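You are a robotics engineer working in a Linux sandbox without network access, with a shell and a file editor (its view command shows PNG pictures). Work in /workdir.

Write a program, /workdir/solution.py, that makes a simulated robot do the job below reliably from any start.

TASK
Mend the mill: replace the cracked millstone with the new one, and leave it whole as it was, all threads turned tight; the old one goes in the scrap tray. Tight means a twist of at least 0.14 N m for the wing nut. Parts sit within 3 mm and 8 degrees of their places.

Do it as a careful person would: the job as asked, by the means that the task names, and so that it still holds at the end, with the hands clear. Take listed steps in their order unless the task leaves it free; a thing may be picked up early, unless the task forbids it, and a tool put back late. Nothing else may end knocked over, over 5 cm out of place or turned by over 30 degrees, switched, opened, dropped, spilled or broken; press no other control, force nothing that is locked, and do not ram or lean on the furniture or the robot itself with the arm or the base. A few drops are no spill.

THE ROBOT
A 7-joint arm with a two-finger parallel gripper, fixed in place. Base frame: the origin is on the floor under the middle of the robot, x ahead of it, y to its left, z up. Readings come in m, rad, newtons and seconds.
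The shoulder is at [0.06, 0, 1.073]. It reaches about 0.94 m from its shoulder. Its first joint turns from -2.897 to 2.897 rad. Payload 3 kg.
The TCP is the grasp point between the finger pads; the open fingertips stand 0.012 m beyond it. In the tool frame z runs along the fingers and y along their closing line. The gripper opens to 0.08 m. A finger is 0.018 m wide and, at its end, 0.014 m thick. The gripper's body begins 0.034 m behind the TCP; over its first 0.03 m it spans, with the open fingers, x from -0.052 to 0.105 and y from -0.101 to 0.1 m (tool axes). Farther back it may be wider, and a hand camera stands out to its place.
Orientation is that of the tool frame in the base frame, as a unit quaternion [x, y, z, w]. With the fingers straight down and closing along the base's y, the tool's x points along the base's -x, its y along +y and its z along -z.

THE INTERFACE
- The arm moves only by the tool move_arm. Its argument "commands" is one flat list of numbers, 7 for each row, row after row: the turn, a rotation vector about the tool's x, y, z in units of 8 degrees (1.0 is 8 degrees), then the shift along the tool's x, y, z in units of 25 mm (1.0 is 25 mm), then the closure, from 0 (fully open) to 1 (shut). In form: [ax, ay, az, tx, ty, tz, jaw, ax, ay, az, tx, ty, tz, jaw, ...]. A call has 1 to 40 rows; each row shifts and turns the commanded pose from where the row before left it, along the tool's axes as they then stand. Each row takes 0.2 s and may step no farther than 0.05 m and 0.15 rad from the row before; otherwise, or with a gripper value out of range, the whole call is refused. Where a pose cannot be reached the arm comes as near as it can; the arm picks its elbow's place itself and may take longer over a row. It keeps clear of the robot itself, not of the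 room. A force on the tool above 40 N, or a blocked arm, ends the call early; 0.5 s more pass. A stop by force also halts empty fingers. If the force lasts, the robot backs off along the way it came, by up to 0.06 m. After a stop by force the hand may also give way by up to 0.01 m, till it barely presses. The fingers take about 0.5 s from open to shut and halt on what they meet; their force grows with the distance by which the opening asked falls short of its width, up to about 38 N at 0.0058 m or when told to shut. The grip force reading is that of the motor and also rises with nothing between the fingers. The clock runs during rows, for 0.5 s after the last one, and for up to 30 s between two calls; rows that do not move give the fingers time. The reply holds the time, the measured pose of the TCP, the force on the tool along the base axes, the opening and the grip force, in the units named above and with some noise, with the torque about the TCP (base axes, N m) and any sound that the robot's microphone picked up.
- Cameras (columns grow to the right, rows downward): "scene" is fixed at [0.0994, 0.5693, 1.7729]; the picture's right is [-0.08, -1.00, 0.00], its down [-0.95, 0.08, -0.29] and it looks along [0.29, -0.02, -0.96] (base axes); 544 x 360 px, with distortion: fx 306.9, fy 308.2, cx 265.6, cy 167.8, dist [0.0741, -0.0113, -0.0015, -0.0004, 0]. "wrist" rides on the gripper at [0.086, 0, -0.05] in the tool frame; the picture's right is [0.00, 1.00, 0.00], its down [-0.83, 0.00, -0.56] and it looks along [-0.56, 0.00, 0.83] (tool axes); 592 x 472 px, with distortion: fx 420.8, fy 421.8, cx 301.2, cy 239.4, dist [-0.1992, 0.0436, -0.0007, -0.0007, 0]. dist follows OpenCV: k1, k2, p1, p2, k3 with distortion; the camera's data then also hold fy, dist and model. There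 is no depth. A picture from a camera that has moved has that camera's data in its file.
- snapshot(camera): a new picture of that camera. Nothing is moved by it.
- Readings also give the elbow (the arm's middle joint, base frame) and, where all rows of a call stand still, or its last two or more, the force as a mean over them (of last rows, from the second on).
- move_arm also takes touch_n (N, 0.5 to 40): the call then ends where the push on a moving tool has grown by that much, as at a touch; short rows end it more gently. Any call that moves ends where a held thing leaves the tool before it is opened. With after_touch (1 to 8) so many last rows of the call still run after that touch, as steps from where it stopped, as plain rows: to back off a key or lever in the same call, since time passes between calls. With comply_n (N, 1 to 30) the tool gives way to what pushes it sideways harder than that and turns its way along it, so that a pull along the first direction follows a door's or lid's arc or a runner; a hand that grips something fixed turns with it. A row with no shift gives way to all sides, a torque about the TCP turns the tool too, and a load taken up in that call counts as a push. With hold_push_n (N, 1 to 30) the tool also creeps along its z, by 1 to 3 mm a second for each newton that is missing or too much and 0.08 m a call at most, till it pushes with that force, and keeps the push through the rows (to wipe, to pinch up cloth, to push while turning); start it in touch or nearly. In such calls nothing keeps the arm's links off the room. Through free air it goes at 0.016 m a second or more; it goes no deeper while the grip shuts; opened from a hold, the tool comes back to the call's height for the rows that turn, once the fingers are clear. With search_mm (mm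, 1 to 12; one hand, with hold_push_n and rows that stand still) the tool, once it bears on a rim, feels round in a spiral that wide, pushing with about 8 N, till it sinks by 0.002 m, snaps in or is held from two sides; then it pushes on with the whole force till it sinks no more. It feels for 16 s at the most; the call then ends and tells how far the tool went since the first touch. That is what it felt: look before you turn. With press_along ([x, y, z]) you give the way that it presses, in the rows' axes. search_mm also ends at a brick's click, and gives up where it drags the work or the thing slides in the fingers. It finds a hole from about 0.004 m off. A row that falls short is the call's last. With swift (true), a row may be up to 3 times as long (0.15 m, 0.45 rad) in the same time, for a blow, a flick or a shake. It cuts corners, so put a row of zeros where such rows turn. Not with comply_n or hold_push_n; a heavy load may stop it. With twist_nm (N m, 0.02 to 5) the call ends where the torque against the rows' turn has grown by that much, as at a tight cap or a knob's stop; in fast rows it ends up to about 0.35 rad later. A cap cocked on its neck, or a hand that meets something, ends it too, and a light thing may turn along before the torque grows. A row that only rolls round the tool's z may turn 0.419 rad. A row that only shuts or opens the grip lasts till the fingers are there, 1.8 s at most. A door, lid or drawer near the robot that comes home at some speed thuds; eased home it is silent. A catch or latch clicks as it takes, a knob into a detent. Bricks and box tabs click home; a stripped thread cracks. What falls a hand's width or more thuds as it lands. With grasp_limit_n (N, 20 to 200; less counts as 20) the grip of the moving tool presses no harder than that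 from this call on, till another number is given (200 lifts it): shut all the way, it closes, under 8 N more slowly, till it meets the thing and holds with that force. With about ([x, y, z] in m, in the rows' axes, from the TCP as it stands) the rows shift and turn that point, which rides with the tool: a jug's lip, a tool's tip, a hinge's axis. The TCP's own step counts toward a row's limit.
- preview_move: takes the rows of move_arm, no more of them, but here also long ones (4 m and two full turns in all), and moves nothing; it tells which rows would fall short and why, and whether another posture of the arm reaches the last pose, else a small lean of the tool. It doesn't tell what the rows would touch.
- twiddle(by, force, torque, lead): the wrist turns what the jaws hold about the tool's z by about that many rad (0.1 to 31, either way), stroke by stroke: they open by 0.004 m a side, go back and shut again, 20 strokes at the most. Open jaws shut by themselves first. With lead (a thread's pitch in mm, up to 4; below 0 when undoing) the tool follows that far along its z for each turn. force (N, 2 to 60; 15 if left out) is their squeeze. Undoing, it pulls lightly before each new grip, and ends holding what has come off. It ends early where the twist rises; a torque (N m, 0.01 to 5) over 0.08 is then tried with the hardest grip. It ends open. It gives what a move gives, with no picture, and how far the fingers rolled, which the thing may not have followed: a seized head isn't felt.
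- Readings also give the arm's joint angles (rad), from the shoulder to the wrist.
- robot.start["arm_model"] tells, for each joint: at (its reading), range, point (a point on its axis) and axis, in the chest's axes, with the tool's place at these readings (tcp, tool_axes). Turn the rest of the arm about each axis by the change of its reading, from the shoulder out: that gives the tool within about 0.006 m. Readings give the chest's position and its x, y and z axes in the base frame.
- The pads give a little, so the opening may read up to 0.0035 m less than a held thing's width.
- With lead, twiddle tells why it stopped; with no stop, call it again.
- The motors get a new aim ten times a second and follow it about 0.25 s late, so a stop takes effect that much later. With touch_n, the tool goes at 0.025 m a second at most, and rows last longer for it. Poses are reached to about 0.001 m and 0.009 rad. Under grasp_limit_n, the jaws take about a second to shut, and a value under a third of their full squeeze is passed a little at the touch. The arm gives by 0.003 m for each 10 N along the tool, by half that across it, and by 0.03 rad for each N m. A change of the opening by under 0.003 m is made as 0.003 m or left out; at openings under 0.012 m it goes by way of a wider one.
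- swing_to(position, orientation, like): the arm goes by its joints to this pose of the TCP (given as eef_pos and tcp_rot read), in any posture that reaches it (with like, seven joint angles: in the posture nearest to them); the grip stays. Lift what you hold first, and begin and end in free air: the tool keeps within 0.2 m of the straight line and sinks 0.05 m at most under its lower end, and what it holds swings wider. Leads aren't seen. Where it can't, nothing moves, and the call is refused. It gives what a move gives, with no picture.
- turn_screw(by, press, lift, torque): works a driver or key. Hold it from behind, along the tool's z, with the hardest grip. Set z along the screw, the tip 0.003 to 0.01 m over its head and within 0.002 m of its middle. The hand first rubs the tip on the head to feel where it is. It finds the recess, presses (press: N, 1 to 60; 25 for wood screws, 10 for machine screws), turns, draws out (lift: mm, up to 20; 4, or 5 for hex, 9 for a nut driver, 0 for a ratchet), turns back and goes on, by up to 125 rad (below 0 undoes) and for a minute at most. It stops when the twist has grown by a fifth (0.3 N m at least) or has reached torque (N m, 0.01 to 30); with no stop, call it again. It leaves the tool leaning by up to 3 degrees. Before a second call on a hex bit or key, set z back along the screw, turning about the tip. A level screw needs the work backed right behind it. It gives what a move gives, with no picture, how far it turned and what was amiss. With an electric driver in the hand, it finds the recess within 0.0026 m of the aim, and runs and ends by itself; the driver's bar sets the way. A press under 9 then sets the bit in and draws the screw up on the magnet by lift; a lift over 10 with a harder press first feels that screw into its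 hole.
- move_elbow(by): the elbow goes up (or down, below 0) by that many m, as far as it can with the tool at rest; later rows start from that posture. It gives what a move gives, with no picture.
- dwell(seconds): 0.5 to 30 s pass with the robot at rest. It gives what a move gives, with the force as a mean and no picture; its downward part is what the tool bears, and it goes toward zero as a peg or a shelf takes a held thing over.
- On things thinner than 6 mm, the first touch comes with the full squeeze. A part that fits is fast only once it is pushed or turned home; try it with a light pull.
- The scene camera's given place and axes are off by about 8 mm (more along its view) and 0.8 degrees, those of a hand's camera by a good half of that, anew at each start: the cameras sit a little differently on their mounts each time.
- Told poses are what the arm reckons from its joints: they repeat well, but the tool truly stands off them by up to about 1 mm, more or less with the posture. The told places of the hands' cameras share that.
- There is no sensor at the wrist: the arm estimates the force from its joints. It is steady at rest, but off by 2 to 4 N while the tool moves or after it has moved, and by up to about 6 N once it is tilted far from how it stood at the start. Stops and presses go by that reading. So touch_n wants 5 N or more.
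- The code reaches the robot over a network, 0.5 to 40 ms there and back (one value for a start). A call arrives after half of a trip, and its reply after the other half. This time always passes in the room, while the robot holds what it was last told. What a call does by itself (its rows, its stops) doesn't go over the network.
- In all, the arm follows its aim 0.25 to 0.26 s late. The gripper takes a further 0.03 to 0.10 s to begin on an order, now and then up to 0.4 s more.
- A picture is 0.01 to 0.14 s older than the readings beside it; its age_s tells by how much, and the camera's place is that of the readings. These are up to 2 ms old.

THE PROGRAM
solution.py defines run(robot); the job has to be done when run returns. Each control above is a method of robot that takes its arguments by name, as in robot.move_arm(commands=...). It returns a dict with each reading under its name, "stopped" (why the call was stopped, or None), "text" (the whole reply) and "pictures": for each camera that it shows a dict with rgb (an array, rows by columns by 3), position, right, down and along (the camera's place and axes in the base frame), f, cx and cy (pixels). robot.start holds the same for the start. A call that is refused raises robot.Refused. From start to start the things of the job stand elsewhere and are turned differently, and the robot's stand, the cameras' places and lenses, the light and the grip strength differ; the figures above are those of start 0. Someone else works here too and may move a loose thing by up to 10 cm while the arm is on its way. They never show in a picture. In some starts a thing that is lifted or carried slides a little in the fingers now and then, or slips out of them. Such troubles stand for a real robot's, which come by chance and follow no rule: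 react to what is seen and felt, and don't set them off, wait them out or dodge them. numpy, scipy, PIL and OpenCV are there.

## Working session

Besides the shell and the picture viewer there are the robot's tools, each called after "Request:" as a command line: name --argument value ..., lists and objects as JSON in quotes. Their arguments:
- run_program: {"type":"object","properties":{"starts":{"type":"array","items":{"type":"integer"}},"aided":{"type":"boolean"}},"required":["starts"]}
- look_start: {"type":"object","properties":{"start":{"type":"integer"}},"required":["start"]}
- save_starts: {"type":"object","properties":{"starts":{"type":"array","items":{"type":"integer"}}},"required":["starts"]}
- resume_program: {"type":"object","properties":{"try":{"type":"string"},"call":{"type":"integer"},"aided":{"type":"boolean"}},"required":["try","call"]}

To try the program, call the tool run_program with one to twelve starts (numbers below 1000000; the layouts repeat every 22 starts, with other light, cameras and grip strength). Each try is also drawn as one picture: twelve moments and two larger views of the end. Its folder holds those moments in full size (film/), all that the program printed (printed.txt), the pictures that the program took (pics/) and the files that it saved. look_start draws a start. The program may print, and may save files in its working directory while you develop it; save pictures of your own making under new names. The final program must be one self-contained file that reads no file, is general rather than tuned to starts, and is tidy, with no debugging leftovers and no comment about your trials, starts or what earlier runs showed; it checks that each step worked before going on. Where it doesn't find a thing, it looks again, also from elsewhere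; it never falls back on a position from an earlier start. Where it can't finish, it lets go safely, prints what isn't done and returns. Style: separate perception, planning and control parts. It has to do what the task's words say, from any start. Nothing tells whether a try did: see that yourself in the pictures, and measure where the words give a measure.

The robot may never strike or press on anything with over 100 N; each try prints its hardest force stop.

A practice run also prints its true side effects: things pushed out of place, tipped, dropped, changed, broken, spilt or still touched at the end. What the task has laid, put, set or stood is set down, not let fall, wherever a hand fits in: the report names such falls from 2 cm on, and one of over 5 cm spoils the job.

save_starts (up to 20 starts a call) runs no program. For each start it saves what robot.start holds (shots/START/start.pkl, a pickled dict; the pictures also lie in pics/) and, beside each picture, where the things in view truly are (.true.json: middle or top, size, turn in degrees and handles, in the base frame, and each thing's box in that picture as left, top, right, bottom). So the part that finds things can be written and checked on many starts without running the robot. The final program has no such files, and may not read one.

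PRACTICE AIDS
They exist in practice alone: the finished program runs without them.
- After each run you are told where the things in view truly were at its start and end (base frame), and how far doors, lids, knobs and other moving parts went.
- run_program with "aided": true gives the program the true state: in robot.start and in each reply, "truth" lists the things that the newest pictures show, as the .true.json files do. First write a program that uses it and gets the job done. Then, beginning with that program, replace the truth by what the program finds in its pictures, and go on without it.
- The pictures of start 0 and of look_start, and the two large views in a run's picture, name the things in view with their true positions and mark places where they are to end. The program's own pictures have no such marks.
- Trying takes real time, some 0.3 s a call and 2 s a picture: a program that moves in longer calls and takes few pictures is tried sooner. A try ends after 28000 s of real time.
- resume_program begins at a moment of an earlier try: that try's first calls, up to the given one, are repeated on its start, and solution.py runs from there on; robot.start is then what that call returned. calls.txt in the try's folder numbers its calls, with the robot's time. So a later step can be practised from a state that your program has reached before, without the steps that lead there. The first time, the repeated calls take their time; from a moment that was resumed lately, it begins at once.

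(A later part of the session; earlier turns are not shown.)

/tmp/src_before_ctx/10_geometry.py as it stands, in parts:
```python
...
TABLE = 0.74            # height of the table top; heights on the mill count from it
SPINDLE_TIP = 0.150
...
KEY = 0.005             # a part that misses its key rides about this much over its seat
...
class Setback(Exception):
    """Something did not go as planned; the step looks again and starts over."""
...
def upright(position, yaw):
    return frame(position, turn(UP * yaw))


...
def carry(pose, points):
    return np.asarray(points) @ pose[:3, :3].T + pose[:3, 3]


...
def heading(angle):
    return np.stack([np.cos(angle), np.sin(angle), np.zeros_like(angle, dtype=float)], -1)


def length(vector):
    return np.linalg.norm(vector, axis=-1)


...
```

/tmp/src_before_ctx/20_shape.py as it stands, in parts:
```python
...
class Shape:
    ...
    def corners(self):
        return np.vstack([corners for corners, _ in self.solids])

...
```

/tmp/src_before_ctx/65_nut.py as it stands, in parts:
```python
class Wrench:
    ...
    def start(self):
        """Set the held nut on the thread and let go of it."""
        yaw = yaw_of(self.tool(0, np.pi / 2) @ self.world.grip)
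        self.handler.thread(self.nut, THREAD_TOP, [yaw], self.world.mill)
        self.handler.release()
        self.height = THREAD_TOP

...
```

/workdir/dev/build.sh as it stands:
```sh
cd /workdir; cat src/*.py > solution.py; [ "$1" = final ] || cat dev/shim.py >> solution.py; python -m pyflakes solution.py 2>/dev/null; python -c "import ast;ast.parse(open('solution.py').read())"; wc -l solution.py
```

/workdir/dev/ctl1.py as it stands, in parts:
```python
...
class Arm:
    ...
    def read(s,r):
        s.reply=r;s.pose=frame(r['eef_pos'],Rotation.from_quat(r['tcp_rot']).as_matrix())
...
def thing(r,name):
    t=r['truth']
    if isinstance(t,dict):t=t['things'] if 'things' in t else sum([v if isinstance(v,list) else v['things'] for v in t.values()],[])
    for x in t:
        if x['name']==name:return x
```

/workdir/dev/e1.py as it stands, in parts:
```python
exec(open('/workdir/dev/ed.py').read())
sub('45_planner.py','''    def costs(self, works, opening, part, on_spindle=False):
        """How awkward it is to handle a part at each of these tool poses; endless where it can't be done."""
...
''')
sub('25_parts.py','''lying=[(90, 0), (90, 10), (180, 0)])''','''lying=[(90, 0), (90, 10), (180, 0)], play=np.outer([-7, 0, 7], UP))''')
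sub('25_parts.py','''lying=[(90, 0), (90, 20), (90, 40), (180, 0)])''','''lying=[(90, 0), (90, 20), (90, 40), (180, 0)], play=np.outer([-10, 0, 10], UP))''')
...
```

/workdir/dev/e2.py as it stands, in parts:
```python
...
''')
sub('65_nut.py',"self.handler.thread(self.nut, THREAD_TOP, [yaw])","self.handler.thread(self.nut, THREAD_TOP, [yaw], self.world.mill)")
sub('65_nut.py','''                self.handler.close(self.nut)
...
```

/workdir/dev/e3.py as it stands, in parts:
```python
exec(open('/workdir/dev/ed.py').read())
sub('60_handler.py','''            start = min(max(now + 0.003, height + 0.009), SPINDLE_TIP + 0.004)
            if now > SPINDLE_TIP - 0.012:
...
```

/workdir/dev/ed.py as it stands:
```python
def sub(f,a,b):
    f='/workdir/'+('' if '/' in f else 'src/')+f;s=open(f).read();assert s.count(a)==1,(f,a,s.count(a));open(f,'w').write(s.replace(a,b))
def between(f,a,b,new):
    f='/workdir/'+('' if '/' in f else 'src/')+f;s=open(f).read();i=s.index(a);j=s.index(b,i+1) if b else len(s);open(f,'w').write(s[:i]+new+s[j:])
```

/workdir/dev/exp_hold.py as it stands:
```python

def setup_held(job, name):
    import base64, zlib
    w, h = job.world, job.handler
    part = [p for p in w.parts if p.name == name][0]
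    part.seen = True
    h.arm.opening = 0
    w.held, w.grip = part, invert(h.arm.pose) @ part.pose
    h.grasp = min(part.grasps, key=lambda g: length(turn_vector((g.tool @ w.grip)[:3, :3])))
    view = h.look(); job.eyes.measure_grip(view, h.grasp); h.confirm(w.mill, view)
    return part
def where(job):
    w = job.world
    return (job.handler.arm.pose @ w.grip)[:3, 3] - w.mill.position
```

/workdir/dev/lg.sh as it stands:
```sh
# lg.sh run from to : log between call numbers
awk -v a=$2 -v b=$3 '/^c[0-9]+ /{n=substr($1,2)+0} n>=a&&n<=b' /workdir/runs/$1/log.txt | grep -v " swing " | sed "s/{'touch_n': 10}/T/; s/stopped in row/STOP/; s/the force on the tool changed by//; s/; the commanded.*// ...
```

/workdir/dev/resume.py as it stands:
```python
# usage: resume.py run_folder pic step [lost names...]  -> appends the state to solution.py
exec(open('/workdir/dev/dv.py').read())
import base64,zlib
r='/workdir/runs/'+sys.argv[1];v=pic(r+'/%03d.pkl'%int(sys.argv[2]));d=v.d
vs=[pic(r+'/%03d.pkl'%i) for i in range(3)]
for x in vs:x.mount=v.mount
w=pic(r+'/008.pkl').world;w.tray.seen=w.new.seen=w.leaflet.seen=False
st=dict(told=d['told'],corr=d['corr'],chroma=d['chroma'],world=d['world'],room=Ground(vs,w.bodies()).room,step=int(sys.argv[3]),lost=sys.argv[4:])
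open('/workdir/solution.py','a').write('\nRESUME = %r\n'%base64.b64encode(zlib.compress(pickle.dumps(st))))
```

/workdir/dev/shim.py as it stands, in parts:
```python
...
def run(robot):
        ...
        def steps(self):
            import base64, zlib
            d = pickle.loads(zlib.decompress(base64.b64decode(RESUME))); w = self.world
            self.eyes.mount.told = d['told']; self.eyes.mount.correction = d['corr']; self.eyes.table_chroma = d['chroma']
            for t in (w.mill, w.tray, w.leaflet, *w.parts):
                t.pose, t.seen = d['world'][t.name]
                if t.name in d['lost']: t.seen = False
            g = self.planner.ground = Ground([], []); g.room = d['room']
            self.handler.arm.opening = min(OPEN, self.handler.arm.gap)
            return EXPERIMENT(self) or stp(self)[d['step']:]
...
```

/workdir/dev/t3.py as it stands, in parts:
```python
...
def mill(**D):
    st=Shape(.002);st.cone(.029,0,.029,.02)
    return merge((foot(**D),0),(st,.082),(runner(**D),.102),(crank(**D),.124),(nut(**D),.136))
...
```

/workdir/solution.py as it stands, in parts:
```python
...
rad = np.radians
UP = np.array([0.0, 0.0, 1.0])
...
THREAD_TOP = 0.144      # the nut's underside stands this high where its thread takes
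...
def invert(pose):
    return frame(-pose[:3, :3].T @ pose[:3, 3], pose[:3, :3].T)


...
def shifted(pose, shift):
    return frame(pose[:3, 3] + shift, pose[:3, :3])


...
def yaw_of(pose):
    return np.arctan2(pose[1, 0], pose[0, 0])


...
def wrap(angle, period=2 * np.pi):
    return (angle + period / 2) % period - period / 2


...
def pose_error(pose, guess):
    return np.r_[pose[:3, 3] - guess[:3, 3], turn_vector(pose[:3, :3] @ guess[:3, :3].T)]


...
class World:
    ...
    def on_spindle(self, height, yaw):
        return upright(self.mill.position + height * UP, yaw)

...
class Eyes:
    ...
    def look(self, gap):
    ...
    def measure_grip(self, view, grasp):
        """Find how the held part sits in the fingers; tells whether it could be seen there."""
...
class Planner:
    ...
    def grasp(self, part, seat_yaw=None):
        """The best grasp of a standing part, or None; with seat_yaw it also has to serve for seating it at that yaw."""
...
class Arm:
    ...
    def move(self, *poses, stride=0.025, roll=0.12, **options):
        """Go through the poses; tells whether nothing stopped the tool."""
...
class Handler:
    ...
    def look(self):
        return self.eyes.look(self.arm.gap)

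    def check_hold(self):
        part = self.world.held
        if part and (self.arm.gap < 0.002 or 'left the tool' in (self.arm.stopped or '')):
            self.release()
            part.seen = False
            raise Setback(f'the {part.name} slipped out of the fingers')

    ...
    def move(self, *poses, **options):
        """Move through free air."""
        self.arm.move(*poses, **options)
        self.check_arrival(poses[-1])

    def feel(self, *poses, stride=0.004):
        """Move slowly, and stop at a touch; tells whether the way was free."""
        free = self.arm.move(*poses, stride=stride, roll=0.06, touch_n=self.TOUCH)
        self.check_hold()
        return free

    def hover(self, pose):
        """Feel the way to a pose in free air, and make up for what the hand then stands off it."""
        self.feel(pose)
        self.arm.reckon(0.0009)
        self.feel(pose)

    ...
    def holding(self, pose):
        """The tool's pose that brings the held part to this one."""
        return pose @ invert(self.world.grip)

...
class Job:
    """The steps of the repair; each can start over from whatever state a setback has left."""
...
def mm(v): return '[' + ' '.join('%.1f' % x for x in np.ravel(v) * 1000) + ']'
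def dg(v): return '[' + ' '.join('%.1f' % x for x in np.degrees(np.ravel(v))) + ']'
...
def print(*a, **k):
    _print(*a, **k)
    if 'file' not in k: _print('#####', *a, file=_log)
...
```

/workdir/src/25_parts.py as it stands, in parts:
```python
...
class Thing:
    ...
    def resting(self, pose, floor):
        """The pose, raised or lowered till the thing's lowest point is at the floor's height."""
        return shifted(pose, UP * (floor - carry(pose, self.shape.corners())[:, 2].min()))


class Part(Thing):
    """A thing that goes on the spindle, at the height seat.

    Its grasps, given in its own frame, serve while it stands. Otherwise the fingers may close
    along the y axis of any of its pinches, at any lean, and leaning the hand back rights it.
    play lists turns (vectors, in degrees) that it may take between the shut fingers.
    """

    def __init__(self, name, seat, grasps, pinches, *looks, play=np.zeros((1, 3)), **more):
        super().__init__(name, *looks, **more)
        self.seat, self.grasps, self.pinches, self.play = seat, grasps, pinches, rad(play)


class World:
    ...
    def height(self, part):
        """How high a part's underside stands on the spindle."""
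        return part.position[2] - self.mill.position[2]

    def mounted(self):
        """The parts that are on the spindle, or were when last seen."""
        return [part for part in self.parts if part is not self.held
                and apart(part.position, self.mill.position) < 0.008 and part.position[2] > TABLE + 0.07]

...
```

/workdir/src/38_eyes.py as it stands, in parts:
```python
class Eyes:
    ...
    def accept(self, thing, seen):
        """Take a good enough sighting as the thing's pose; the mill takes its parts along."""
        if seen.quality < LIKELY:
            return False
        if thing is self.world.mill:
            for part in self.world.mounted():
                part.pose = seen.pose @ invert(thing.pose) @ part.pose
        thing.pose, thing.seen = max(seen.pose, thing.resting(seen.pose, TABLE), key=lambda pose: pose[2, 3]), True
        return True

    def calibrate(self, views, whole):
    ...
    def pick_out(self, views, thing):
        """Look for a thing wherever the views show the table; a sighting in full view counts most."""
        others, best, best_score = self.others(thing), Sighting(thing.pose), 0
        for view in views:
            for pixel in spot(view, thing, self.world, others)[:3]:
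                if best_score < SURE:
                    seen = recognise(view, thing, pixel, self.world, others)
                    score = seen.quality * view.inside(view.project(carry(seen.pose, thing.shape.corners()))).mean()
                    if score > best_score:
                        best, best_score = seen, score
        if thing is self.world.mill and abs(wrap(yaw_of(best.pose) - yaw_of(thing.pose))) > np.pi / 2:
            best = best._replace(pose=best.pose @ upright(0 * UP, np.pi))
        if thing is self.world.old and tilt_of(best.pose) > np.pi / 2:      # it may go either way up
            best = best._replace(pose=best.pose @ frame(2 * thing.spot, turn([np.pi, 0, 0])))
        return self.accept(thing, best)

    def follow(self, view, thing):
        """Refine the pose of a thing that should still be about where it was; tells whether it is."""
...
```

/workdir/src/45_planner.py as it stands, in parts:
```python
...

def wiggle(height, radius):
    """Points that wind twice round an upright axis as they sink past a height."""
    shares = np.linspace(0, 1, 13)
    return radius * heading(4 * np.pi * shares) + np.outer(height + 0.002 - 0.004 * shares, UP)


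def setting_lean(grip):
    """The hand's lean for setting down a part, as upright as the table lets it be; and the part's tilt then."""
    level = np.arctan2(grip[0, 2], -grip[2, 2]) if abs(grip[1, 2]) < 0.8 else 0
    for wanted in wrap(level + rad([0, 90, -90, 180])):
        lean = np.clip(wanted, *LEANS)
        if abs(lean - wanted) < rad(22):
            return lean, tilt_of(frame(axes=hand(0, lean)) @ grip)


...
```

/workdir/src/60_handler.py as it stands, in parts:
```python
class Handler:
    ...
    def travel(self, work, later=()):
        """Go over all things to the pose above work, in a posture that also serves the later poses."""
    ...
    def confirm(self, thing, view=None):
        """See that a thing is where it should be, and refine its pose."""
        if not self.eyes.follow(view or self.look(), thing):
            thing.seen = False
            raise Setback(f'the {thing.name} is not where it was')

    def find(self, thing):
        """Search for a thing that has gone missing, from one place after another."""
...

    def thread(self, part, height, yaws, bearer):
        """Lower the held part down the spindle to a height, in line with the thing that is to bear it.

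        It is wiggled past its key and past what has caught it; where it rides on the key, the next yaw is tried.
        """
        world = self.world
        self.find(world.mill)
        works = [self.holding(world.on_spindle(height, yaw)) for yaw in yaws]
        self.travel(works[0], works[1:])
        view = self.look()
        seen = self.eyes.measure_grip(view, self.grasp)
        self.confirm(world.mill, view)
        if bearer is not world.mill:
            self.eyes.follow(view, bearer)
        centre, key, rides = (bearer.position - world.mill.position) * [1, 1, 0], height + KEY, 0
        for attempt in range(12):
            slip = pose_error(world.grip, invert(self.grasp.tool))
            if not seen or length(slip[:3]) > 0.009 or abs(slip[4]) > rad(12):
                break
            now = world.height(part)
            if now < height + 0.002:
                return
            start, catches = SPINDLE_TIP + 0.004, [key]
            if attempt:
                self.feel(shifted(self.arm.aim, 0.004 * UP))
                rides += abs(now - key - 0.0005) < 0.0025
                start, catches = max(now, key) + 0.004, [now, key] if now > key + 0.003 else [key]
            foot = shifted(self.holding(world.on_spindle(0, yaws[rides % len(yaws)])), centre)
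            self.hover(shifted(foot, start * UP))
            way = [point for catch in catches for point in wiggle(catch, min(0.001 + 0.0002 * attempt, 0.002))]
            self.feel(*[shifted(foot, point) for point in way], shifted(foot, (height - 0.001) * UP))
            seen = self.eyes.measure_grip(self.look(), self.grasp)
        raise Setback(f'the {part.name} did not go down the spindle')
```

```bash
cd /workdir; f(){ awk "/===== $2/{p=1} p" runs/$1/log.txt | head -${3:-40} | cut -c1-175 | sed 's/the commanded pose.*//; s/{.touch_n.: 10}/T/; s/q3.*q7 [-0-9.]*//; s/stopped in/ST/; s/: the force on the tool ch.*//' | grep -E "pic|SEE|ST"; echo; }; f 039_start59 "fit the new" 100;  f 039_start51 "fit the crank" 48; f 039_start46 "fit the runner" 34; f 039_start49 "screw on" 44
```

```text
c230 pic 024
      SEE new stone q0.99 [415.0 669.4 740.3] yaw[2.3] tilt[0.3] ERR [-0.0 0.3 0.3] yaw [0.3] truetilt 0  
c233 pic 025
      SEE new stone q0.96 [415.0 669.3 739.4] yaw[2.3] tilt[0.2] ERR [0.0 0.3 -0.6] yaw [0.3] truetilt 0  
c242 pic 026
      SEE new stone q0.98 [614.2 548.2 902.4] yaw[108.9] tilt[1.6] ERR [0.2 0.9 -0.6] yaw [0.9] truetilt 0 slip [-0.0 0.1 0.1] [-0.2 1.2 -0.3] 
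      SEE mill q0.92 [614.1 548.2 739.6] yaw[-31.1] tilt[0.0] ERR [0.1 0.2 -0.4] yaw [-0.1] truetilt 0  
c245 t378.9 move_31T p[613.8 548.5 842.6] g59.7 F[-5, 0, 1] Mz0.03  ST row 31
c246 pic 027
      SEE new stone q0.99 [614.2 548.1 826.8] yaw[108.8] tilt[0.7] ERR [0.3 0.0 -0.2] yaw [0.8] truetilt 0 slip [0.0 0.4 -0.3] [-0.4 1.8 -0.2] 
c250 t386.5 move_15T p[614.8 548.8 842.0] g59.7 F[-7, 1, 2] Mz-0.08  ST row 15
c251 pic 028
      SEE new stone q0.98 [614.9 548.3 826.1] yaw[88.9] tilt[0.1] ERR [-0.1 0.3 -0.9] yaw [0.9] truetilt 1 slip [-0.0 0.3 -0.1] [-0.5 1.6 -0.4] 
c255 t394.1 move_15T p[614.3 548.5 843.2] g59.7 F[-3, 0, 0] Mz0.19  ST row 9
c256 pic 029
      SEE new stone q0.98 [614.7 547.9 827.2] yaw[128.7] tilt[0.1] ERR [-0.3 -0.1 -0.8] yaw [0.7] truetilt 0 slip [-0.2 0.2 -0.2] [-0.6 1.5 -0.4] 
c260 t400.5 move_15T p[614.5 549.0 843.0] g59.7 F[-4, -2, 0] Mz0.00  ST row 9
c261 pic 030
      SEE new stone q0.99 [614.8 548.5 827.4] yaw[108.8] tilt[0.7] ERR [-0.1 0.4 -0.6] yaw [0.8] truetilt 0 slip [0.1 0.3 -0.4] [-0.7 1.9 -0.3] 
c265 t406.8 move_15T p[614.4 549.6 842.1] g59.7 F[-3, -2, 1] Mz0.06  ST row 9
c266 pic 031
      SEE new stone q0.97 [614.7 548.9 826.4] yaw[88.9] tilt[0.7] ERR [-0.3 -0.2 -0.6] yaw [0.9] truetilt 1 slip [0.1 0.5 -0.4] [-0.8 2.5 -0.3] 
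c270 t414.3 move_15T p[614.2 549.4 843.0] g59.7 F[-8, -4, 2] Mz0.15  ST row 9
c271 pic 032
      SEE new stone q0.96 [614.6 548.2 827.4] yaw[128.8] tilt[0.1] ERR [-0.4 0.2 -0.6] yaw [0.8] truetilt 0 slip [-0.1 -0.1 -0.6] [-1.1 2.6 -0.2] 
c275 t420.6 move_15T p[614.3 550.0 843.3] g59.7 F[-5, -1, 0] Mz-0.06  ST row 9
c276 pic 033
      SEE new stone q0.98 [614.9 549.1 827.7] yaw[108.8] tilt[2.3] ERR [-0.0 0.6 -0.4] yaw [0.8] truetilt 2 slip [-0.0 0.4 -0.5] [-1.3 4.9 -0.3] 
c280 t427.0 move_15T p[614.8 550.4 842.5] g59.7 F[-3, -3, 0] Mz-0.08  ST row 9
c281 pic 034
      SEE new stone q0.98 [614.7 549.0 827.0] yaw[88.8] tilt[1.1] ERR [-0.3 -0.1 -0.0] yaw [0.8] truetilt 1 slip [0.3 0.2 -0.3] [-1.4 5.9 -0.3] 
c285 t433.3 move_15T p[613.6 550.6 844.2] g59.7 F[-3, -5, -1] Mz0.13  ST row 3
c286 pic 035
      SEE new stone q0.99 [614.5 549.1 828.6] yaw[128.7] tilt[2.8] ERR [-0.2 -0.3 -0.4] yaw [0.7] truetilt 3 slip [0.1 0.2 -0.4] [-1.8 8.6 -0.5] 
c290 t438.6 move_16T p[613.5 551.6 843.0] g59.7 F[0, -2, -2] Mz0.14  ST row 5
c291 pic 036
      SEE new stone q0.98 [614.5 549.2 827.7] yaw[108.8] tilt[1.1] ERR [0.5 0.1 -0.3] yaw [0.8] truetilt 1 slip [0.2 0.5 -0.4] [-1.9 10.0 -0.4] 
c295 t443.9 move_15T p[614.8 551.5 844.7] g59.7 F[-3, -2, -2] Mz-0.04  ST row 4
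c296 pic 037
      SEE new stone q0.98 [614.8 549.0 829.1] yaw[88.7] tilt[1.7] ERR [-0.2 0.7 -0.9] yaw [0.7] truetilt 2 slip [0.3 0.5 -0.0] [-1.9 11.6 -0.3] 
c300 t449.9 move_16T p[613.2 550.2 846.9] g59.7 F[-1, -1, -1] Mz0.15  ST row 3
c301 pic 038
      SEE new stone q0.98 [615.3 547.6 831.5] yaw[128.7] tilt[1.7] ERR [0.1 -0.2 -0.5] yaw [0.7] truetilt 2 slip [0.0 0.4 -0.3] [-2.2 9.9 -0.1] 

c431 pic 065
      SEE crank q0.87 [582.3 -194.3 739.3] yaw[-114.9] tilt[0.7] ERR [0.6 1.1 -0.7] yaw [0.1] truetilt 0  
c434 pic 066
      SEE crank q0.64 [582.0 -194.5 738.8] yaw[-114.8] tilt[0.5] ERR [0.4 0.8 -1.4] yaw [0.2] truetilt 0  
c442 pic 067
      SEE crank q0.79 [660.6 0.9 915.4] yaw[-128.1] tilt[0.2] ERR [0.0 1.1 -1.7] yaw [-0.1] truetilt 0 slip [0.1 -0.2 0.1] [0.2 0.1 0.4] 
      SEE mill q0.88 [660.7 0.5 739.0] yaw[-127.6] tilt[0.0] ERR [0.7 0.5 -1.0] yaw [0.4] truetilt 0  
      SEE runner q0.81 [661.1 1.2 841.5] yaw[-127.6] tilt[0.1] ERR [0.1 1.2 -0.5] yaw [0.4] truetilt 0  
c445 t653.8 move_20T p[632.9 -35.9 891.3] g13.2 F[-2, -1, -1] Mz-0.16  ST row 7
c446 pic 068
      SEE crank q0.75 [661.3 1.9 881.1] yaw[-127.0] tilt[5.2] ERR [0.0 0.2 -1.7] yaw [0.0] truetilt 5 slip [0.2 -0.1 -3.8] [-0.3 4.5 -0.1] 
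c450 t663.9 move_30T p[632.9 -35.6 880.8] g13.0 F[-6, -3, 2] Mz0.09  ST row 30
c451 pic 069
      SEE crank q0.76 [661.1 1.6 867.4] yaw[-127.4] tilt[0.8] ERR [-0.2 0.3 -1.2] yaw [0.6] truetilt 1 slip [0.4 -0.4 -4.3] [0.1 4.7 -0.4] 
c455 t668.0 move_15T p[632.9 -35.6 885.1] g13.0 F[-1, 0, -1] Mz0.06  ST row 3
c456 pic 070
      SEE crank q0.80 [660.9 1.5 870.9] yaw[-127.3] tilt[0.1] ERR [-0.2 0.5 -2.2] yaw [-0.3] truetilt 0 slip [0.5 -0.5 -3.9] [0.2 4.5 -0.4] 
c461 pic 071
      SEE crank q0.82 [660.6 1.1 862.7] yaw[-127.8] tilt[0.2] ERR [0.2 0.4 -1.2] yaw [0.2] truetilt 0 slip [0.1 -0.7 -4.0] [-0.0 4.1 -0.4] 

c313 pic 039
      SEE runner q0.92 [689.1 210.0 739.8] yaw[26.4] tilt[0.1] ERR [0.1 -1.0 -0.2] yaw [0.4] truetilt 0  
c316 pic 040
      SEE runner q0.69 [689.1 209.7 740.0] yaw[26.3] tilt[0.1] ERR [0.1 -1.3 -0.0] yaw [0.3] truetilt 0  
c323 pic 041
      SEE runner q0.72 [690.9 -46.9 913.5] yaw[-23.0] tilt[2.4] ERR [-0.6 -0.6 -0.5] yaw [0.0] truetilt 0 slip [-0.3 -0.0 -0.3] [-0.4 2.1 0.0] 
      SEE mill q0.79 [691.1 -46.3 739.5] yaw[-22.4] tilt[0.0] ERR [0.1 -0.3 -0.5] yaw [0.6] truetilt 0  
c326 t469.6 move_26T p[690.4 -46.9 903.2] g57.6 F[-3, 0, -2] Mz0.20  ST row 4
c327 pic 042
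      SEE runner q0.71 [691.3 -46.4 887.5] yaw[-23.0] tilt[0.3] ERR [-0.6 -1.4 -0.5] yaw [-0.0] truetilt 2 slip [-0.1 -0.2 -0.6] [-0.4 2.2 -0.0] 
c332 pic 043
      SEE runner q0.72 [690.8 -46.7 842.8] yaw[-22.6] tilt[0.1] ERR [-0.2 -0.7 -0.2] yaw [0.4] truetilt 2 slip [-0.1 -0.2 -0.5] [-0.4 2.1 -0.0] 
c335 pic 044

c359 pic 046
      SEE wing nut q0.87 [534.4 426.3 739.5] yaw[-20.4] tilt[0.2] ERR [1.5 0.3 -0.3] yaw [-0.4] truetilt 0  
c362 pic 047
      SEE wing nut q0.80 [533.8 426.4 738.6] yaw[-20.8] tilt[0.3] ERR [0.8 0.5 -1.2] yaw [-0.8] truetilt 0  
c369 pic 048
      SEE wing nut q0.69 [742.2 369.9 913.6] yaw[-13.2] tilt[0.3] ERR [0.2 -0.2 -2.2] yaw [-0.2] truetilt 1 slip [-0.3 -0.4 0.3] [0.0 -0.0 -0.2] 
      SEE mill q0.66 [742.5 369.5 739.1] yaw[-78.2] tilt[0.0] ERR [0.5 -0.5 -0.9] yaw [-0.2] truetilt 0  
c373 pic 049
      SEE wing nut q0.77 [742.2 370.4 886.3] yaw[-13.3] tilt[1.3] ERR [-0.6 0.2 -2.5] yaw [0.7] truetilt 1 slip [-0.6 -0.7 0.4] [0.4 -1.2 -0.6] 
c377 t584.2 move_15T p[742.7 370.0 901.2] g17.2 F[-4, -1, 0] Mz0.14  ST row 15
c378 pic 050
      SEE wing nut q0.75 [742.6 370.1 885.4] yaw[-12.0] tilt[0.3] ERR [0.6 0.2 -1.4] yaw [0.0] truetilt 0 slip [-0.5 -0.2 -0.2] [0.0 -1.3 -2.4] 
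c383 pic 051
      SEE wing nut q0.73 [742.3 370.0 882.5] yaw[-10.9] tilt[0.6] ERR [0.2 -0.0 -1.3] yaw [0.1] truetilt 0 slip [-0.8 -0.4 -0.3] [0.6 -0.3 -5.7] 
```

```bash
cd /workdir; cat > dev/exp1.py <<'E'
def EXPERIMENT(job):
    def go():
        w, h = job.world, job.handler; rng = np.random.default_rng(1)
        part = setup_held(job, NAME); yaw = yaw_of(part.pose)
        seat = THREAD_TOP if part is w.nut else part.seat
        def trial(e, y, top):
            foot = shifted(h.holding(w.on_spindle(0, y)), np.array([*e, 0]) * 1e-3)
            h.hover(shifted(foot, top * UP))
            a = where(job); ya = yaw_of(h.arm.pose @ w.grip)
            h.feel(shifted(foot, (seat - 0.001) * UP)); b = where(job); st = bool(h.arm.stopped)
            h.arm.move(shifted(foot, top * UP), stride=0.008); h.check_hold()
            print('aim %4.1f %4.1f yaw %.1f start %s yaw %.1f end %s %s' % (*e, np.degrees(y), mm(a[:2]), np.degrees(ya), mm(b), 'ST' * st))
            return b[2]
        if part is w.new:
            yaw += wrap(yaw_of(w.mill.pose) - yaw, rad(20))
            trial([0, 0], yaw, 0.154)
            yaw += rad([0, -20, 20])[np.argmin([trial([0, 0], yaw + rad(d), 0.095) for d in (0, -20, 20)])]
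            for d in (-1, 1, -2, 2, -3, 3, -4, 4, -6, 6): trial([0, 0], yaw + rad(d), 0.095)
        for i in range(COUNT):
            trial(rng.uniform(-SPAN, SPAN, 2), yaw, 0.154)
            if i % 4 == 3: job.eyes.measure_grip(h.look(), h.grasp); print('slip', dg(pose_error(w.grip, invert(h.grasp.tool))[3:]), mm(pose_error(w.grip, invert(h.grasp.tool))[:3]))
    return [('exp', go)]
Job.attempt = lambda self, name, step, *a: (step(), True)[1]
E
bash dev/build.sh; python dev/resume.py 039_start59 26 0; cat dev/exp_hold.py dev/exp1.py >> solution.py; echo "NAME, COUNT, SPAN = 'new stone', 24, 1.6" >> solution.py
```

```text
1819 solution.py
```

Request:
resume_program --try "039_start59" --call 241 --aided true

```text
start 59: the program ran to its end; ended at 616 s after 161 calls; force stops 0; side effects: quern bed is still touched; picture: runs/041_start59/film.png
truly, at the start (base frame, m): seed mill foot middle [0.614, 0.547, 0.815], turned -31.0 degrees; new millstone middle [0.415, 0.669, 0.75], turned -178.0 degrees; runner stone middle [0.614, 0.547, 0.856], turned -31.0 degrees; mill crank middle [0.65, 0.526, 0.887], turned -31.0 degrees; wing nut middle [0.614, 0.547, 0.888], turned -31.0 degrees; cracked millstone middle [0.614, 0.547, 0.832], turned -31.0 degrees; scrap tray top [0.785, 0.375, 0.744], turned -45.0 degrees
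truly, at the end (base frame, m): seed mill foot middle [0.614, 0.548, 0.815], turned -31.0 degrees; new millstone middle [0.614, 0.549, 0.905], turned -92.0 degrees; runner stone middle [0.39, 0.319, 0.754], turned -31.0 degrees; mill crank middle [0.401, 0.496, 0.764], turned -13.0 degrees; wing nut middle [0.571, 0.354, 0.752], turned -30.0 degrees; seed mill leaflet middle [0.73, 0.778, 0.873], turned -49.0 degrees
.1 end [-0.2 -0.0 81.4] 
aim  0.0  0.0 yaw -9.1 start [-0.4 0.3] yaw -8.9 end [-0.2 0.7 81.3] 
aim  0.0  0.0 yaw -14.1 start [0.2 0.2] yaw -14.0 end [0.4 -0.0 81.2] 
aim  0.0  0.0 yaw -8.1 start [-0.2 -0.4] yaw -8.4 end [0.3 0.4 81.9] 
aim  0.0  0.0 yaw -15.1 start [-0.3 -0.5] yaw -15.1 end [0.1 0.3 82.0] 
aim  0.0  0.0 yaw -7.1 start [0.0 0.1] yaw -7.0 end [0.1 -0.4 81.2] 
aim  0.0  0.0 yaw -17.1 start [-0.3 -0.5] yaw -16.7 end [0.1 -0.2 81.0] 
aim  0.0  0.0 yaw -5.1 start [-0.6 -0.4] yaw -5.1 end [-0.5 -0.1 81.0] 
aim  0.0  1.4 yaw -11.1 start [0.2 0.8] yaw -11.0 end [-0.6 0.2 81.0] 
aim -1.1  1.4 yaw -11.1 start [-0.9 1.2] yaw -11.0 end [-0.7 0.2 81.3] 
aim -0.6 -0.2 yaw -11.1 start [0.4 0.1] yaw -11.0 end [-0.4 -0.3 80.7] 
aim  1.0 -0.3 yaw -11.1 start [0.6 -1.0] yaw -11.0 end [-0.2 -0.6 81.1] 
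slip [5.8 -3.2 -6.5] [0.9 0.1 -0.3]
aim  0.2 -1.5 yaw -11.1 start [0.6 -2.9] yaw -10.8 end [-0.6 -0.6 81.6] 
aim  0.8  0.1 yaw -11.1 start [1.7 0.5] yaw -11.4 end [1.5 0.1 141.6] ST
aim -0.5  0.9 yaw -11.1 start [-0.4 1.4] yaw -10.9 end [-0.7 0.0 81.3] 
aim -0.6 -0.1 yaw -11.1 start [-0.9 -0.3] yaw -11.5 end [-0.8 -0.1 81.2] 
slip [5.1 -3.2 -6.0] [1.3 0.1 -0.5]
aim -1.2 -0.3 yaw -11.1 start [-2.0 0.4] yaw -11.3 end [-0.6 0.1 81.7] 
aim -0.9 -0.8 yaw -11.1 start [-1.5 -0.1] yaw -11.5 end [-0.8 0.0 81.6] 
aim  0.8 -0.7 yaw -11.1 start [1.1 -0.7] yaw -10.8 end [0.7 0.1 81.5] 
aim -0.0  1.5 yaw -11.1 start [0.3 1.3] yaw -10.8 end [-0.1 1.2 127.4] ST
slip [4.6 -2.7 -6.1] [1.6 0.1 -0.8]
aim  1.5  0.7 yaw -11.1 start [1.6 1.3] yaw -11.3 end [1.2 1.1 141.8] ST
aim  0.1 -0.7 yaw -11.1 start [0.6 -0.1] yaw -11.2 end [0.6 0.1 85.7] ST
aim -1.1  1.5 yaw -11.1 start [-0.6 1.5] yaw -11.2 end [0.4 1.0 85.6] ST
aim  0.1 -1.2 yaw -11.1 start [-0.2 -0.2] yaw -10.8 end [0.4 0.1 81.9] 
slip [4.2 -2.4 -5.9] [1.6 0.1 -1.3]
aim  0.4  0.9 yaw -11.1 start [0.9 1.1] yaw -10.8 end [0.6 1.1 127.7] ST
aim  0.4  1.3 yaw -11.1 start [0.8 1.1] yaw -11.5 end [0.4 1.8 141.7] ST
aim -1.5  0.1 yaw -11.1 start [-1.5 0.0] yaw -11.0 end [-1.0 0.5 81.4] 
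aim -0.1 -1.4 yaw -11.1 start [-1.0 -0.8] yaw -11.0 end [-0.6 -0.2 81.4] 
slip [3.4 -2.7 -5.5] [1.9 0.2 -1.7]
aim  0.5  1.1 yaw -11.1 start [0.8 1.1] yaw -11.0 end [0.6 1.3 141.4] ST
aim  0.3 -0.8 yaw -11.1 start [0.7 -0.6] yaw -11.3 end [0.5 0.0 81.7] 
aim  1.1  0.0 yaw -11.1 start [1.4 0.3] yaw -11.3 end [0.4 1.2 140.8] ST
aim  0.0  0.8 yaw -11.1 start [-0.1 1.2] yaw -10.8 end [-0.2 1.0 81.8] 
slip [2.6 -2.1 -5.6] [2.0 0.2 -2.2]
The mill is mended.
```

```bash
cd /workdir; head -8 runs/041_start59/printed.txt; grep SEE runs/041_start59/log.txt | cut -c1-170
```

```text
aim  0.0  0.0 yaw 8.9 start [0.4 -0.7] yaw 8.9 end [0.1 0.1 86.5] ST
aim  0.0  0.0 yaw 8.9 start [-0.5 -0.5] yaw 9.2 end [-0.1 -0.0 86.7] ST
aim  0.0  0.0 yaw -11.1 start [-0.5 -0.4] yaw -11.0 end [-0.2 -0.3 81.8] 
aim  0.0  0.0 yaw 28.9 start [-0.4 -0.8] yaw 28.8 end [-0.0 -0.1 86.7] ST
aim  0.0  0.0 yaw -12.1 start [-0.7 -0.2] yaw -12.0 end [-0.3 -0.3 81.6] 
aim  0.0  0.0 yaw -10.1 start [-0.8 -0.3] yaw -10.2 end [-0.7 -0.2 81.3] 
aim  0.0  0.0 yaw -13.1 start [-1.1 -0.2] yaw -13.1 end [-0.2 -0.0 81.4] 
aim  0.0  0.0 yaw -9.1 start [-0.4 0.3] yaw -8.9 end [-0.2 0.7 81.3] 
      SEE new stone q0.98 [613.2 548.3 901.6] yaw[8.9] tilt[1.6] ERR [-0.8 -0.0 -0.4] yaw [0.9] truetilt 0 slip [-0.3 -0.7 0.7] [6.9 1.2 -7.4] 
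      SEE mill q0.94 [613.7 547.9 739.6] yaw[-31.1] tilt[0.0] ERR [-0.3 -0.1 -0.4] yaw [-0.1] truetilt 0  
      SEE new stone q1.00 [613.5 546.3 893.4] yaw[-12.0] tilt[4.3] ERR [-0.5 0.0 -0.6] yaw [1.0] truetilt 5 slip [0.7 0.0 -0.1] [6.0 -3.1 -6.6] 
      SEE new stone q1.00 [611.8 547.8 893.5] yaw[-12.2] tilt[0.1] ERR [-0.2 0.7 -0.5] yaw [0.8] truetilt 0 slip [1.3 0.3 -0.3] [5.1 -3.2 -6.0] 
      SEE new stone q1.00 [613.8 549.3 894.1] yaw[-11.1] tilt[0.8] ERR [-0.3 0.2 -0.9] yaw [0.9] truetilt 1 slip [1.1 0.3 -0.4] [4.7 -2.8 -6.1] 
      SEE new stone q1.00 [613.1 547.6 894.2] yaw[-11.1] tilt[0.4] ERR [0.1 0.5 -0.8] yaw [0.9] truetilt 0 slip [1.1 0.2 -1.3] [4.4 -2.4 -5.8] 
      SEE new stone q1.00 [612.4 547.3 894.0] yaw[-11.6] tilt[0.4] ERR [0.4 0.4 0.0] yaw [0.4] truetilt 1 slip [2.0 0.5 -1.6] [3.6 -2.6 -5.6] 
      SEE new stone q1.00 [613.7 549.8 894.8] yaw[-11.3] tilt[0.7] ERR [-0.3 0.7 -0.2] yaw [0.7] truetilt 1 slip [1.6 0.5 -1.8] [2.8 -2.2 -5.6] 
```

```bash
cd /workdir; sed -i "s/step=int(sys.argv\[3\])/grip=d['grip'],step=int(sys.argv[3])/" dev/resume.py; sed -i "s/            self.handler.arm.opening = min/            w.grip = d.get('grip')\n            self.handler.arm.opening = min/" dev/shim.py; sed -i "s/    w.held, w.grip = part, invert(h.arm.pose) @ part.pose/    w.held = part/" dev/exp_hold.py
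python - <<'E'
exec(open('/workdir/dev/ed.py').read())
sub('dev/exp1.py',"        for i in range(COUNT):","        if part is w.crank:\n            for d in (0, -3, 3, -6, 6): trial([0, 0], yaw + rad(d), 0.154)\n        for i in range(COUNT):")
sub('dev/exp1.py',"if i % 4 == 3:","if i % 2 == 1:")
E
bash dev/build.sh; python dev/resume.py 039_start51 67 0; cat dev/exp_hold.py dev/exp1.py >> solution.py; echo "NAME, COUNT, SPAN = 'crank', 24, 1.6" >> solution.py
```

```text
1820 solution.py
```

Request:
resume_program --try "039_start51" --call 441 --aided true

```text
start 51: the program ran to its end; ended at 804 s after 131 calls; force stops 0; side effects: quern crank is still touched; picture: runs/042_start51/film.png
truly, at the start (base frame, m): seed mill foot middle [0.659, -0.001, 0.815], turned -128.0 degrees; new millstone middle [0.853, 0.245, 0.75], turned 55.0 degrees; runner stone middle [0.659, -0.001, 0.856], turned -128.0 degrees; mill crank middle [0.634, -0.034, 0.887], turned -128.0 degrees; wing nut middle [0.659, -0.001, 0.888], turned -128.0 degrees; cracked millstone middle [0.659, -0.001, 0.832], turned -128.0 degrees; scrap tray top [0.77, -0.24, 0.744], turned -90.0 degrees
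truly, at the end (base frame, m): seed mill foot middle [0.66, 0.0, 0.815], turned -128.0 degrees; new millstone middle [0.661, 0.0, 0.832], turned -68.0 degrees; runner stone middle [0.661, 0.0, 0.856], turned -128.0 degrees; mill crank middle [0.635, -0.032, 0.92], turned -128.0 degrees; cracked millstone middle [0.773, -0.238, 0.754], turned 41.0 degrees; scrap tray top [0.77, -0.24, 0.744], turned -90.0 degrees; scrap tray middle [0.77, -0.24, 0.752], turned -90.0 degrees; seed mill leaflet middle [1.041, 0.13, 0.873], turned -83.0 degrees
.0 yaw -125.1 start [0.5 -0.4] yaw -125.7 end [0.4 -0.1 122.4] 
aim  0.0  0.0 yaw -134.1 start [0.4 -0.1] yaw -134.2 end [0.4 -0.2 121.7] 
aim  0.0  0.0 yaw -122.1 start [0.0 -0.2] yaw -122.3 end [-0.2 0.2 125.1] 
aim  0.0  1.4 yaw -128.1 start [0.3 1.7] yaw -127.9 end [0.7 0.2 125.2] 
aim -1.1  1.4 yaw -128.1 start [-1.0 0.8] yaw -127.9 end [-0.8 0.4 124.8] 
slip [-0.5 4.1 0.2] [-0.4 0.4 -4.3]
aim -0.6 -0.2 yaw -128.1 start [-1.0 -0.6] yaw -127.9 end [-0.4 -0.8 128.1] ST
aim  1.0 -0.3 yaw -128.1 start [0.3 0.2] yaw -127.8 end [0.2 -0.2 123.4] 
slip [-0.4 4.6 0.0] [-0.3 0.2 -4.8]
aim  0.2 -1.5 yaw -128.1 start [0.4 -1.0] yaw -128.2 end [-0.1 -1.6 128.3] ST
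aim  0.8  0.1 yaw -128.1 start [0.5 0.7] yaw -127.7 end [0.4 -0.0 122.3] 
slip [-0.1 4.7 -0.1] [-0.3 0.1 -4.9]
aim -0.5  0.9 yaw -128.1 start [-1.2 1.2] yaw -127.6 end [-0.4 0.4 128.0] ST
aim -0.6 -0.1 yaw -128.1 start [-0.2 -0.3] yaw -128.1 end [-0.6 -0.2 123.1] 
slip [-0.4 4.3 0.0] [-0.5 0.3 -4.7]
aim -1.2 -0.3 yaw -128.1 start [-0.8 -0.5] yaw -128.3 end [-0.7 -0.6 122.6] 
aim -0.9 -0.8 yaw -128.1 start [-0.5 -1.4] yaw -128.3 end [-0.1 -0.8 128.0] ST
slip [-0.2 4.8 -0.1] [-0.4 0.2 -5.0]
aim  0.8 -0.7 yaw -128.1 start [0.6 -0.3] yaw -127.9 end [0.6 -0.7 122.6] 
aim -0.0  1.5 yaw -128.1 start [0.1 1.9] yaw -128.0 end [-0.0 0.6 140.7] ST
slip [-0.3 4.7 -0.0] [-0.4 0.2 -5.0]
aim  1.5  0.7 yaw -128.1 start [0.7 0.4] yaw -127.7 end [0.4 0.1 128.4] ST
aim  0.1 -0.7 yaw -128.1 start [0.9 -0.3] yaw -128.3 end [0.5 -0.6 122.6] 
slip [-0.2 4.9 -0.1] [-0.4 0.1 -5.0]
aim -1.1  1.5 yaw -128.1 start [-1.2 1.7] yaw -128.3 end [-0.9 0.2 128.7] ST
aim  0.1 -1.2 yaw -128.1 start [-0.0 -0.6] yaw -127.8 end [0.8 -0.7 128.3] ST
slip [0.0 4.7 -0.1] [-0.5 0.1 -4.9]
aim  0.4  0.9 yaw -128.1 start [0.0 0.3] yaw -128.2 end [0.2 0.2 127.7] ST
aim  0.4  1.3 yaw -128.1 start [0.2 1.2] yaw -128.2 end [-0.1 0.2 127.4] ST
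slip [-0.2 4.7 -0.0] [-0.4 0.2 -4.9]
aim -1.5  0.1 yaw -128.1 start [-1.4 0.5] yaw -128.1 end [-1.1 -0.4 128.3] ST
aim -0.1 -1.4 yaw -128.1 start [-0.1 -1.7] yaw -128.0 end [0.1 -1.5 128.2] ST
slip [-0.0 4.7 -0.2] [-0.5 0.1 -5.0]
aim  0.5  1.1 yaw -128.1 start [-0.1 1.0] yaw -128.2 end [-0.3 -0.0 122.4] 
aim  0.3 -0.8 yaw -128.1 start [0.2 -0.0] yaw -127.9 end [-0.1 -0.4 122.8] 
slip [-0.1 4.4 -0.1] [-0.5 0.2 -4.8]
aim  1.1  0.0 yaw -128.1 start [1.0 0.1] yaw -128.0 end [0.3 -0.2 122.6] 
aim  0.0  0.8 yaw -128.1 start [0.7 0.7] yaw -127.9 end [0.3 -0.0 127.1] 
slip [-0.3 4.6 -0.1] [-0.5 0.2 -4.8]
The mill is mended.
```

```bash
cd /workdir; cat runs/042*/printed.txt | head -12; bash dev/build.sh; python dev/resume.py 039_start49 48 0; cat dev/exp_hold.py dev/exp1.py >> solution.py; echo "NAME, COUNT, SPAN = 'wing nut', 24, 1.6" >> solution.py
```

```text
aim  0.0  0.0 yaw -128.1 start [0.3 0.3] yaw -128.0 end [0.3 -0.3 122.6] 
aim  0.0  0.0 yaw -131.1 start [0.9 -0.2] yaw -131.3 end [0.4 -0.3 123.4] 
aim  0.0  0.0 yaw -125.1 start [0.5 -0.4] yaw -125.7 end [0.4 -0.1 122.4] 
aim  0.0  0.0 yaw -134.1 start [0.4 -0.1] yaw -134.2 end [0.4 -0.2 121.7] 
aim  0.0  0.0 yaw -122.1 start [0.0 -0.2] yaw -122.3 end [-0.2 0.2 125.1] 
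aim  0.0  1.4 yaw -128.1 start [0.3 1.7] yaw -127.9 end [0.7 0.2 125.2] 
aim -1.1  1.4 yaw -128.1 start [-1.0 0.8] yaw -127.9 end [-0.8 0.4 124.8] 
slip [-0.5 4.1 0.2] [-0.4 0.4 -4.3]
aim -0.6 -0.2 yaw -128.1 start [-1.0 -0.6] yaw -127.9 end [-0.4 -0.8 128.1] ST
aim  1.0 -0.3 yaw -128.1 start [0.3 0.2] yaw -127.8 end [0.2 -0.2 123.4] 
slip [-0.4 4.6 0.0] [-0.3 0.2 -4.8]
aim  0.2 -1.5 yaw -128.1 start [0.4 -1.0] yaw -128.2 end [-0.1 -1.6 128.3] ST
1820 solution.py
```

Request:
resume_program --try "039_start49" --call 368 --aided true

```text
start 49: the program ran to its end; ended at 666 s after 111 calls; force stops 1, the hardest at 40 N; side effects: quern nut is still touched; picture: runs/043_start49/film.png
truly, at the start (base frame, m): seed mill foot middle [0.741, 0.37, 0.815], turned -78.0 degrees; new millstone middle [0.555, 0.643, 0.75], turned 118.0 degrees; runner stone middle [0.741, 0.37, 0.856], turned -78.0 degrees; mill crank middle [0.75, 0.329, 0.887], turned -78.0 degrees; wing nut middle [0.741, 0.37, 0.888], turned -78.0 degrees; cracked millstone middle [0.741, 0.37, 0.832], turned -78.0 degrees; scrap tray top [0.67, 0.16, 0.744], turned -90.0 degrees; scrap tray middle [0.67, 0.16, 0.752], turned -90.0 degrees
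truly, at the end (base frame, m): seed mill foot middle [0.742, 0.37, 0.815], turned -78.0 degrees; new millstone middle [0.742, 0.37, 0.832], turned 102.0 degrees; runner stone middle [0.741, 0.371, 0.856], turned -137.0 degrees; mill crank middle [0.755, 0.328, 0.883], turned -72.0 degrees; wing nut middle [0.744, 0.37, 0.911], turned -13.0 degrees; cracked millstone middle [0.67, 0.162, 0.754], turned 117.0 degrees; scrap tray top [0.67, 0.16, 0.744], turned -90.0 degrees; seed mill leaflet middle [1.003, 0.379, 0.873], turned -90.0 degrees; scrap tray middle [0.67, 0.16, 0.752], turned -90.0 degrees
aim  0.0  1.4 yaw -13.2 start [0.0 1.2] yaw -13.2 end [0.5 1.2 148.4] 
aim -1.1  1.4 yaw -13.2 start [-1.0 1.8] yaw -13.2 end [-1.2 0.2 142.7] ST
slip [0.1 0.1 -0.6] [-0.6 0.5 -0.4]
aim -0.6 -0.2 yaw -13.2 start [-0.2 0.4] yaw -13.4 end [-1.0 -0.2 142.5] ST
aim  1.0 -0.3 yaw -13.2 start [1.6 0.0] yaw -13.4 end [1.7 -0.1 148.5] 
slip [0.1 -0.9 -3.1] [-1.4 0.4 -0.2]
aim  0.2 -1.5 yaw -13.2 start [-0.5 -1.3] yaw -13.2 end [-0.9 0.1 146.9] 
aim  0.8  0.1 yaw -13.2 start [0.3 0.4] yaw -13.2 end [0.2 0.4 147.6] 
slip [-0.3 -3.0 -3.6] [-1.8 0.5 -0.2]
aim -0.5  0.9 yaw -13.2 start [-0.7 0.9] yaw -13.0 end [-0.8 1.0 147.2] 
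aim -0.6 -0.1 yaw -13.2 start [-0.6 -0.4] yaw -13.0 end [-0.8 0.1 147.0] 
slip [-0.2 -3.2 -4.0] [-1.7 0.5 -0.4]
aim -1.2 -0.3 yaw -13.2 start [-0.8 0.3] yaw -13.0 end [-1.4 0.4 142.5] 
aim -0.9 -0.8 yaw -13.2 start [-1.3 -0.3] yaw -13.2 end [-1.4 0.4 142.5] 
slip [-0.3 -3.3 -4.7] [-1.8 0.5 -0.2]
aim  0.8 -0.7 yaw -13.2 start [0.6 -0.6] yaw -12.9 end [1.5 -0.5 147.8] 
aim -0.0  1.5 yaw -13.2 start [-0.3 1.6] yaw -12.9 end [0.0 1.2 147.3] 
slip [0.5 0.4 -6.4] [-1.4 0.1 3.1]
aim  1.5  0.7 yaw -13.2 start [1.5 1.1] yaw -13.1 end [1.3 0.9 143.9] 
aim  0.1 -0.7 yaw -13.2 start [0.1 -0.5] yaw -13.1 end [-0.2 0.0 142.3] 
slip [0.7 1.3 -6.7] [-0.8 0.0 2.9]
aim -1.1  1.5 yaw -13.2 start [-1.7 1.5] yaw -13.3 end [-0.7 0.6 144.1] 
aim  0.1 -1.2 yaw -13.2 start [-0.7 -0.8] yaw -13.3 end [-0.2 -0.7 144.2] 
slip [0.3 2.4 -7.1] [-0.7 0.2 2.7]
aim  0.4  0.9 yaw -13.2 start [0.1 0.6] yaw -12.8 end [0.3 0.5 143.2] 
aim  0.4  1.3 yaw -13.2 start [0.1 0.7] yaw -12.8 end [0.1 0.7 142.5] 
slip [0.8 0.3 -7.5] [-2.6 0.1 3.8]
aim -1.5  0.1 yaw -13.2 start [-1.3 -0.5] yaw -13.2 end [-1.3 -0.3 142.7] 
aim -0.1 -1.4 yaw -13.2 start [-0.2 -2.2] yaw -13.0 end [0.2 -1.8 143.7] 
slip [0.7 0.6 -7.5] [-2.3 0.1 3.7]
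aim  0.5  1.1 yaw -13.2 start [0.5 0.4] yaw -13.0 end [0.3 0.6 142.9] 
aim  0.3 -0.8 yaw -13.2 start [0.0 -0.7] yaw -13.1 end [0.2 -0.3 143.4] 
slip [1.2 0.2 -7.9] [-1.7 -0.1 3.4]
aim  1.1  0.0 yaw -13.2 start [1.1 0.4] yaw -13.2 end [0.6 0.0 143.2] 
aim  0.0  0.8 yaw -13.2 start [-0.1 0.9] yaw -13.2 end [-0.1 0.9 142.6] 
slip [0.9 0.2 -7.9] [-1.4 -0.0 3.1]
The mill is mended.
```

```bash
cd /workdir; python - <<'E'
exec(open('dev/ed.py').read())
between('45_planner.py',"def wiggle(","def setting_lean(",'''def probe(number):
    """Level offsets at which to feel for a hole; they start at none and spread evenly, like a sunflower's seeds."""
    return 0.00055 * np.sqrt(number) * heading(rad(137.5) * number)


''')
between('60_handler.py',"    def thread(",None,'''    def thread(self, part, height, yaws, bearer):
        """Lower the held part down the spindle to a height, in line with the thing that is to bear it.

        Where it rides on its key the next yaw is tried; where else it is caught, a place a little aside.
        """
        world = self.world
        self.find(world.mill)
        works = [self.holding(world.on_spindle(height, yaw)) for yaw in yaws]
        self.travel(works[0], works[1:])
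        view = self.look()
        seen = self.eyes.measure_grip(view, self.grasp)
        self.confirm(world.mill, view)
        if bearer is not world.mill:
            self.eyes.follow(view, bearer)
        stands, start, rides, probes = [bearer.position], SPINDLE_TIP + 0.004, 0, 0
        for attempt in range(18):
            slip = pose_error(world.grip, invert(self.grasp.tool))
            if not seen or length(slip[:3]) > 0.009 or abs(slip[4]) > rad(12):
                break
            over = world.height(part) - height
            if over < 0.002:
                return
            if attempt:
                self.feel(shifted(self.arm.aim, 0.006 * UP))
                stands.append(part.position)
                start = height + over + 0.006
                rides += over < KEY + 0.003
                probes += over >= KEY + 0.003 or rides % len(yaws) == 0
            centre = (np.mean(stands, 0) - world.mill.position) * [1, 1, 0] + probe(probes)
            foot = shifted(self.holding(world.on_spindle(0, yaws[rides % len(yaws)])), centre)
            self.hover(shifted(foot, start * UP))
            self.feel(shifted(foot, (height - 0.001) * UP))
            seen = self.eyes.measure_grip(self.look(), self.grasp)
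        raise Setback(f'the {part.name} did not go down the spindle')


''')
sub('25_parts.py','''        return shifted(pose, UP * (floor - carry(pose, self.shape.corners())[:, 2].min()))
''','''        return shifted(pose, UP * (floor - carry(pose, self.shape.corners())[:, 2].min()))

    def likeliest(self, pose):
        """Of the poses that look like this one, the one nearest to the last; it is never sunk into the table."""
        turns = np.round(yaw_of(invert(pose) @ self.pose) / self.symmetry)
        pose = pose @ upright(0 * UP, turns * self.symmetry)
        return max(pose, self.resting(pose, TABLE), key=lambda each: each[2, 3])
''')
between('38_eyes.py',"        if thing is self.world.mill:\n            for part","        return True\n",'''        pose = thing.likeliest(seen.pose)
        if thing is self.world.mill:
            for part in self.world.mounted():
                part.pose = pose @ invert(thing.pose) @ part.pose
        thing.pose, thing.seen = pose, True
''')
between('38_eyes.py',"        if thing is self.world.mill and abs(","        if thing is self.world.old and","")
E
sed -n 22,42p src/38_eyes.py; grep -n "likeliest\|TABLE" src/38_eyes.py
```

```text
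    def others(self, thing):
        """All that can hide the thing, a part in the hand included."""
        held = self.world.held
        return self.world.bodies(thing) + ([(held.shape, held.pose)] if held not in (None, thing) else [])

    def accept(self, thing, seen):
        """Take a good enough sighting as the thing's pose; the mill takes its parts along."""
        if seen.quality < LIKELY:
            return False
        pose = thing.likeliest(seen.pose)
        if thing is self.world.mill:
            for part in self.world.mounted():
                part.pose = pose @ invert(thing.pose) @ part.pose
        thing.pose, thing.seen = pose, True
        return True

    def calibrate(self, views, whole):
        """Correct the camera's mount from views of the whole mill, and place the mill and its parts."""
        for size in (0.009, 0.005, 0.002, 0.001):
            sightings = [(view, locate(view, whole.shape, [whole.pose], [size] * 3 + [3 * size] * 3)) for view in views]
12:        return bearing(position + along * (TABLE - position[2]) / along[2])
32:        pose = thing.likeliest(seen.pose)
```

```bash
cd /workdir; python - <<'E'
exec(open('dev/ed.py').read())
between('25_parts.py',"    def likeliest(","\n\nclass Part",'''    def likeliest(self, pose):
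        """Of the poses that look like this one, the one nearest to the last."""
        turns = np.round(yaw_of(invert(pose) @ self.pose) / self.symmetry)
        return pose @ upright(0 * UP, turns * self.symmetry)
''')
sub('38_eyes.py',"""        if thing is self.world.mill:
            for part in self.world.mounted():
                part.pose = pose @""","""        if thing in self.world.parts:
            pose = max(pose, thing.resting(pose, TABLE), key=lambda each: each[2, 3])
        if thing is self.world.mill:
            for part in self.world.mounted():
                part.pose = pose @""")
sub('65_nut.py',"self.handler.thread(self.nut, THREAD_TOP, [yaw]","self.handler.thread(self.nut, THREAD_TOP - 0.0005, [yaw]")
E
bash dev/build.sh; python -c "import ast;ast.parse(open('solution.py').read())"
```

```text
1826 solution.py
```

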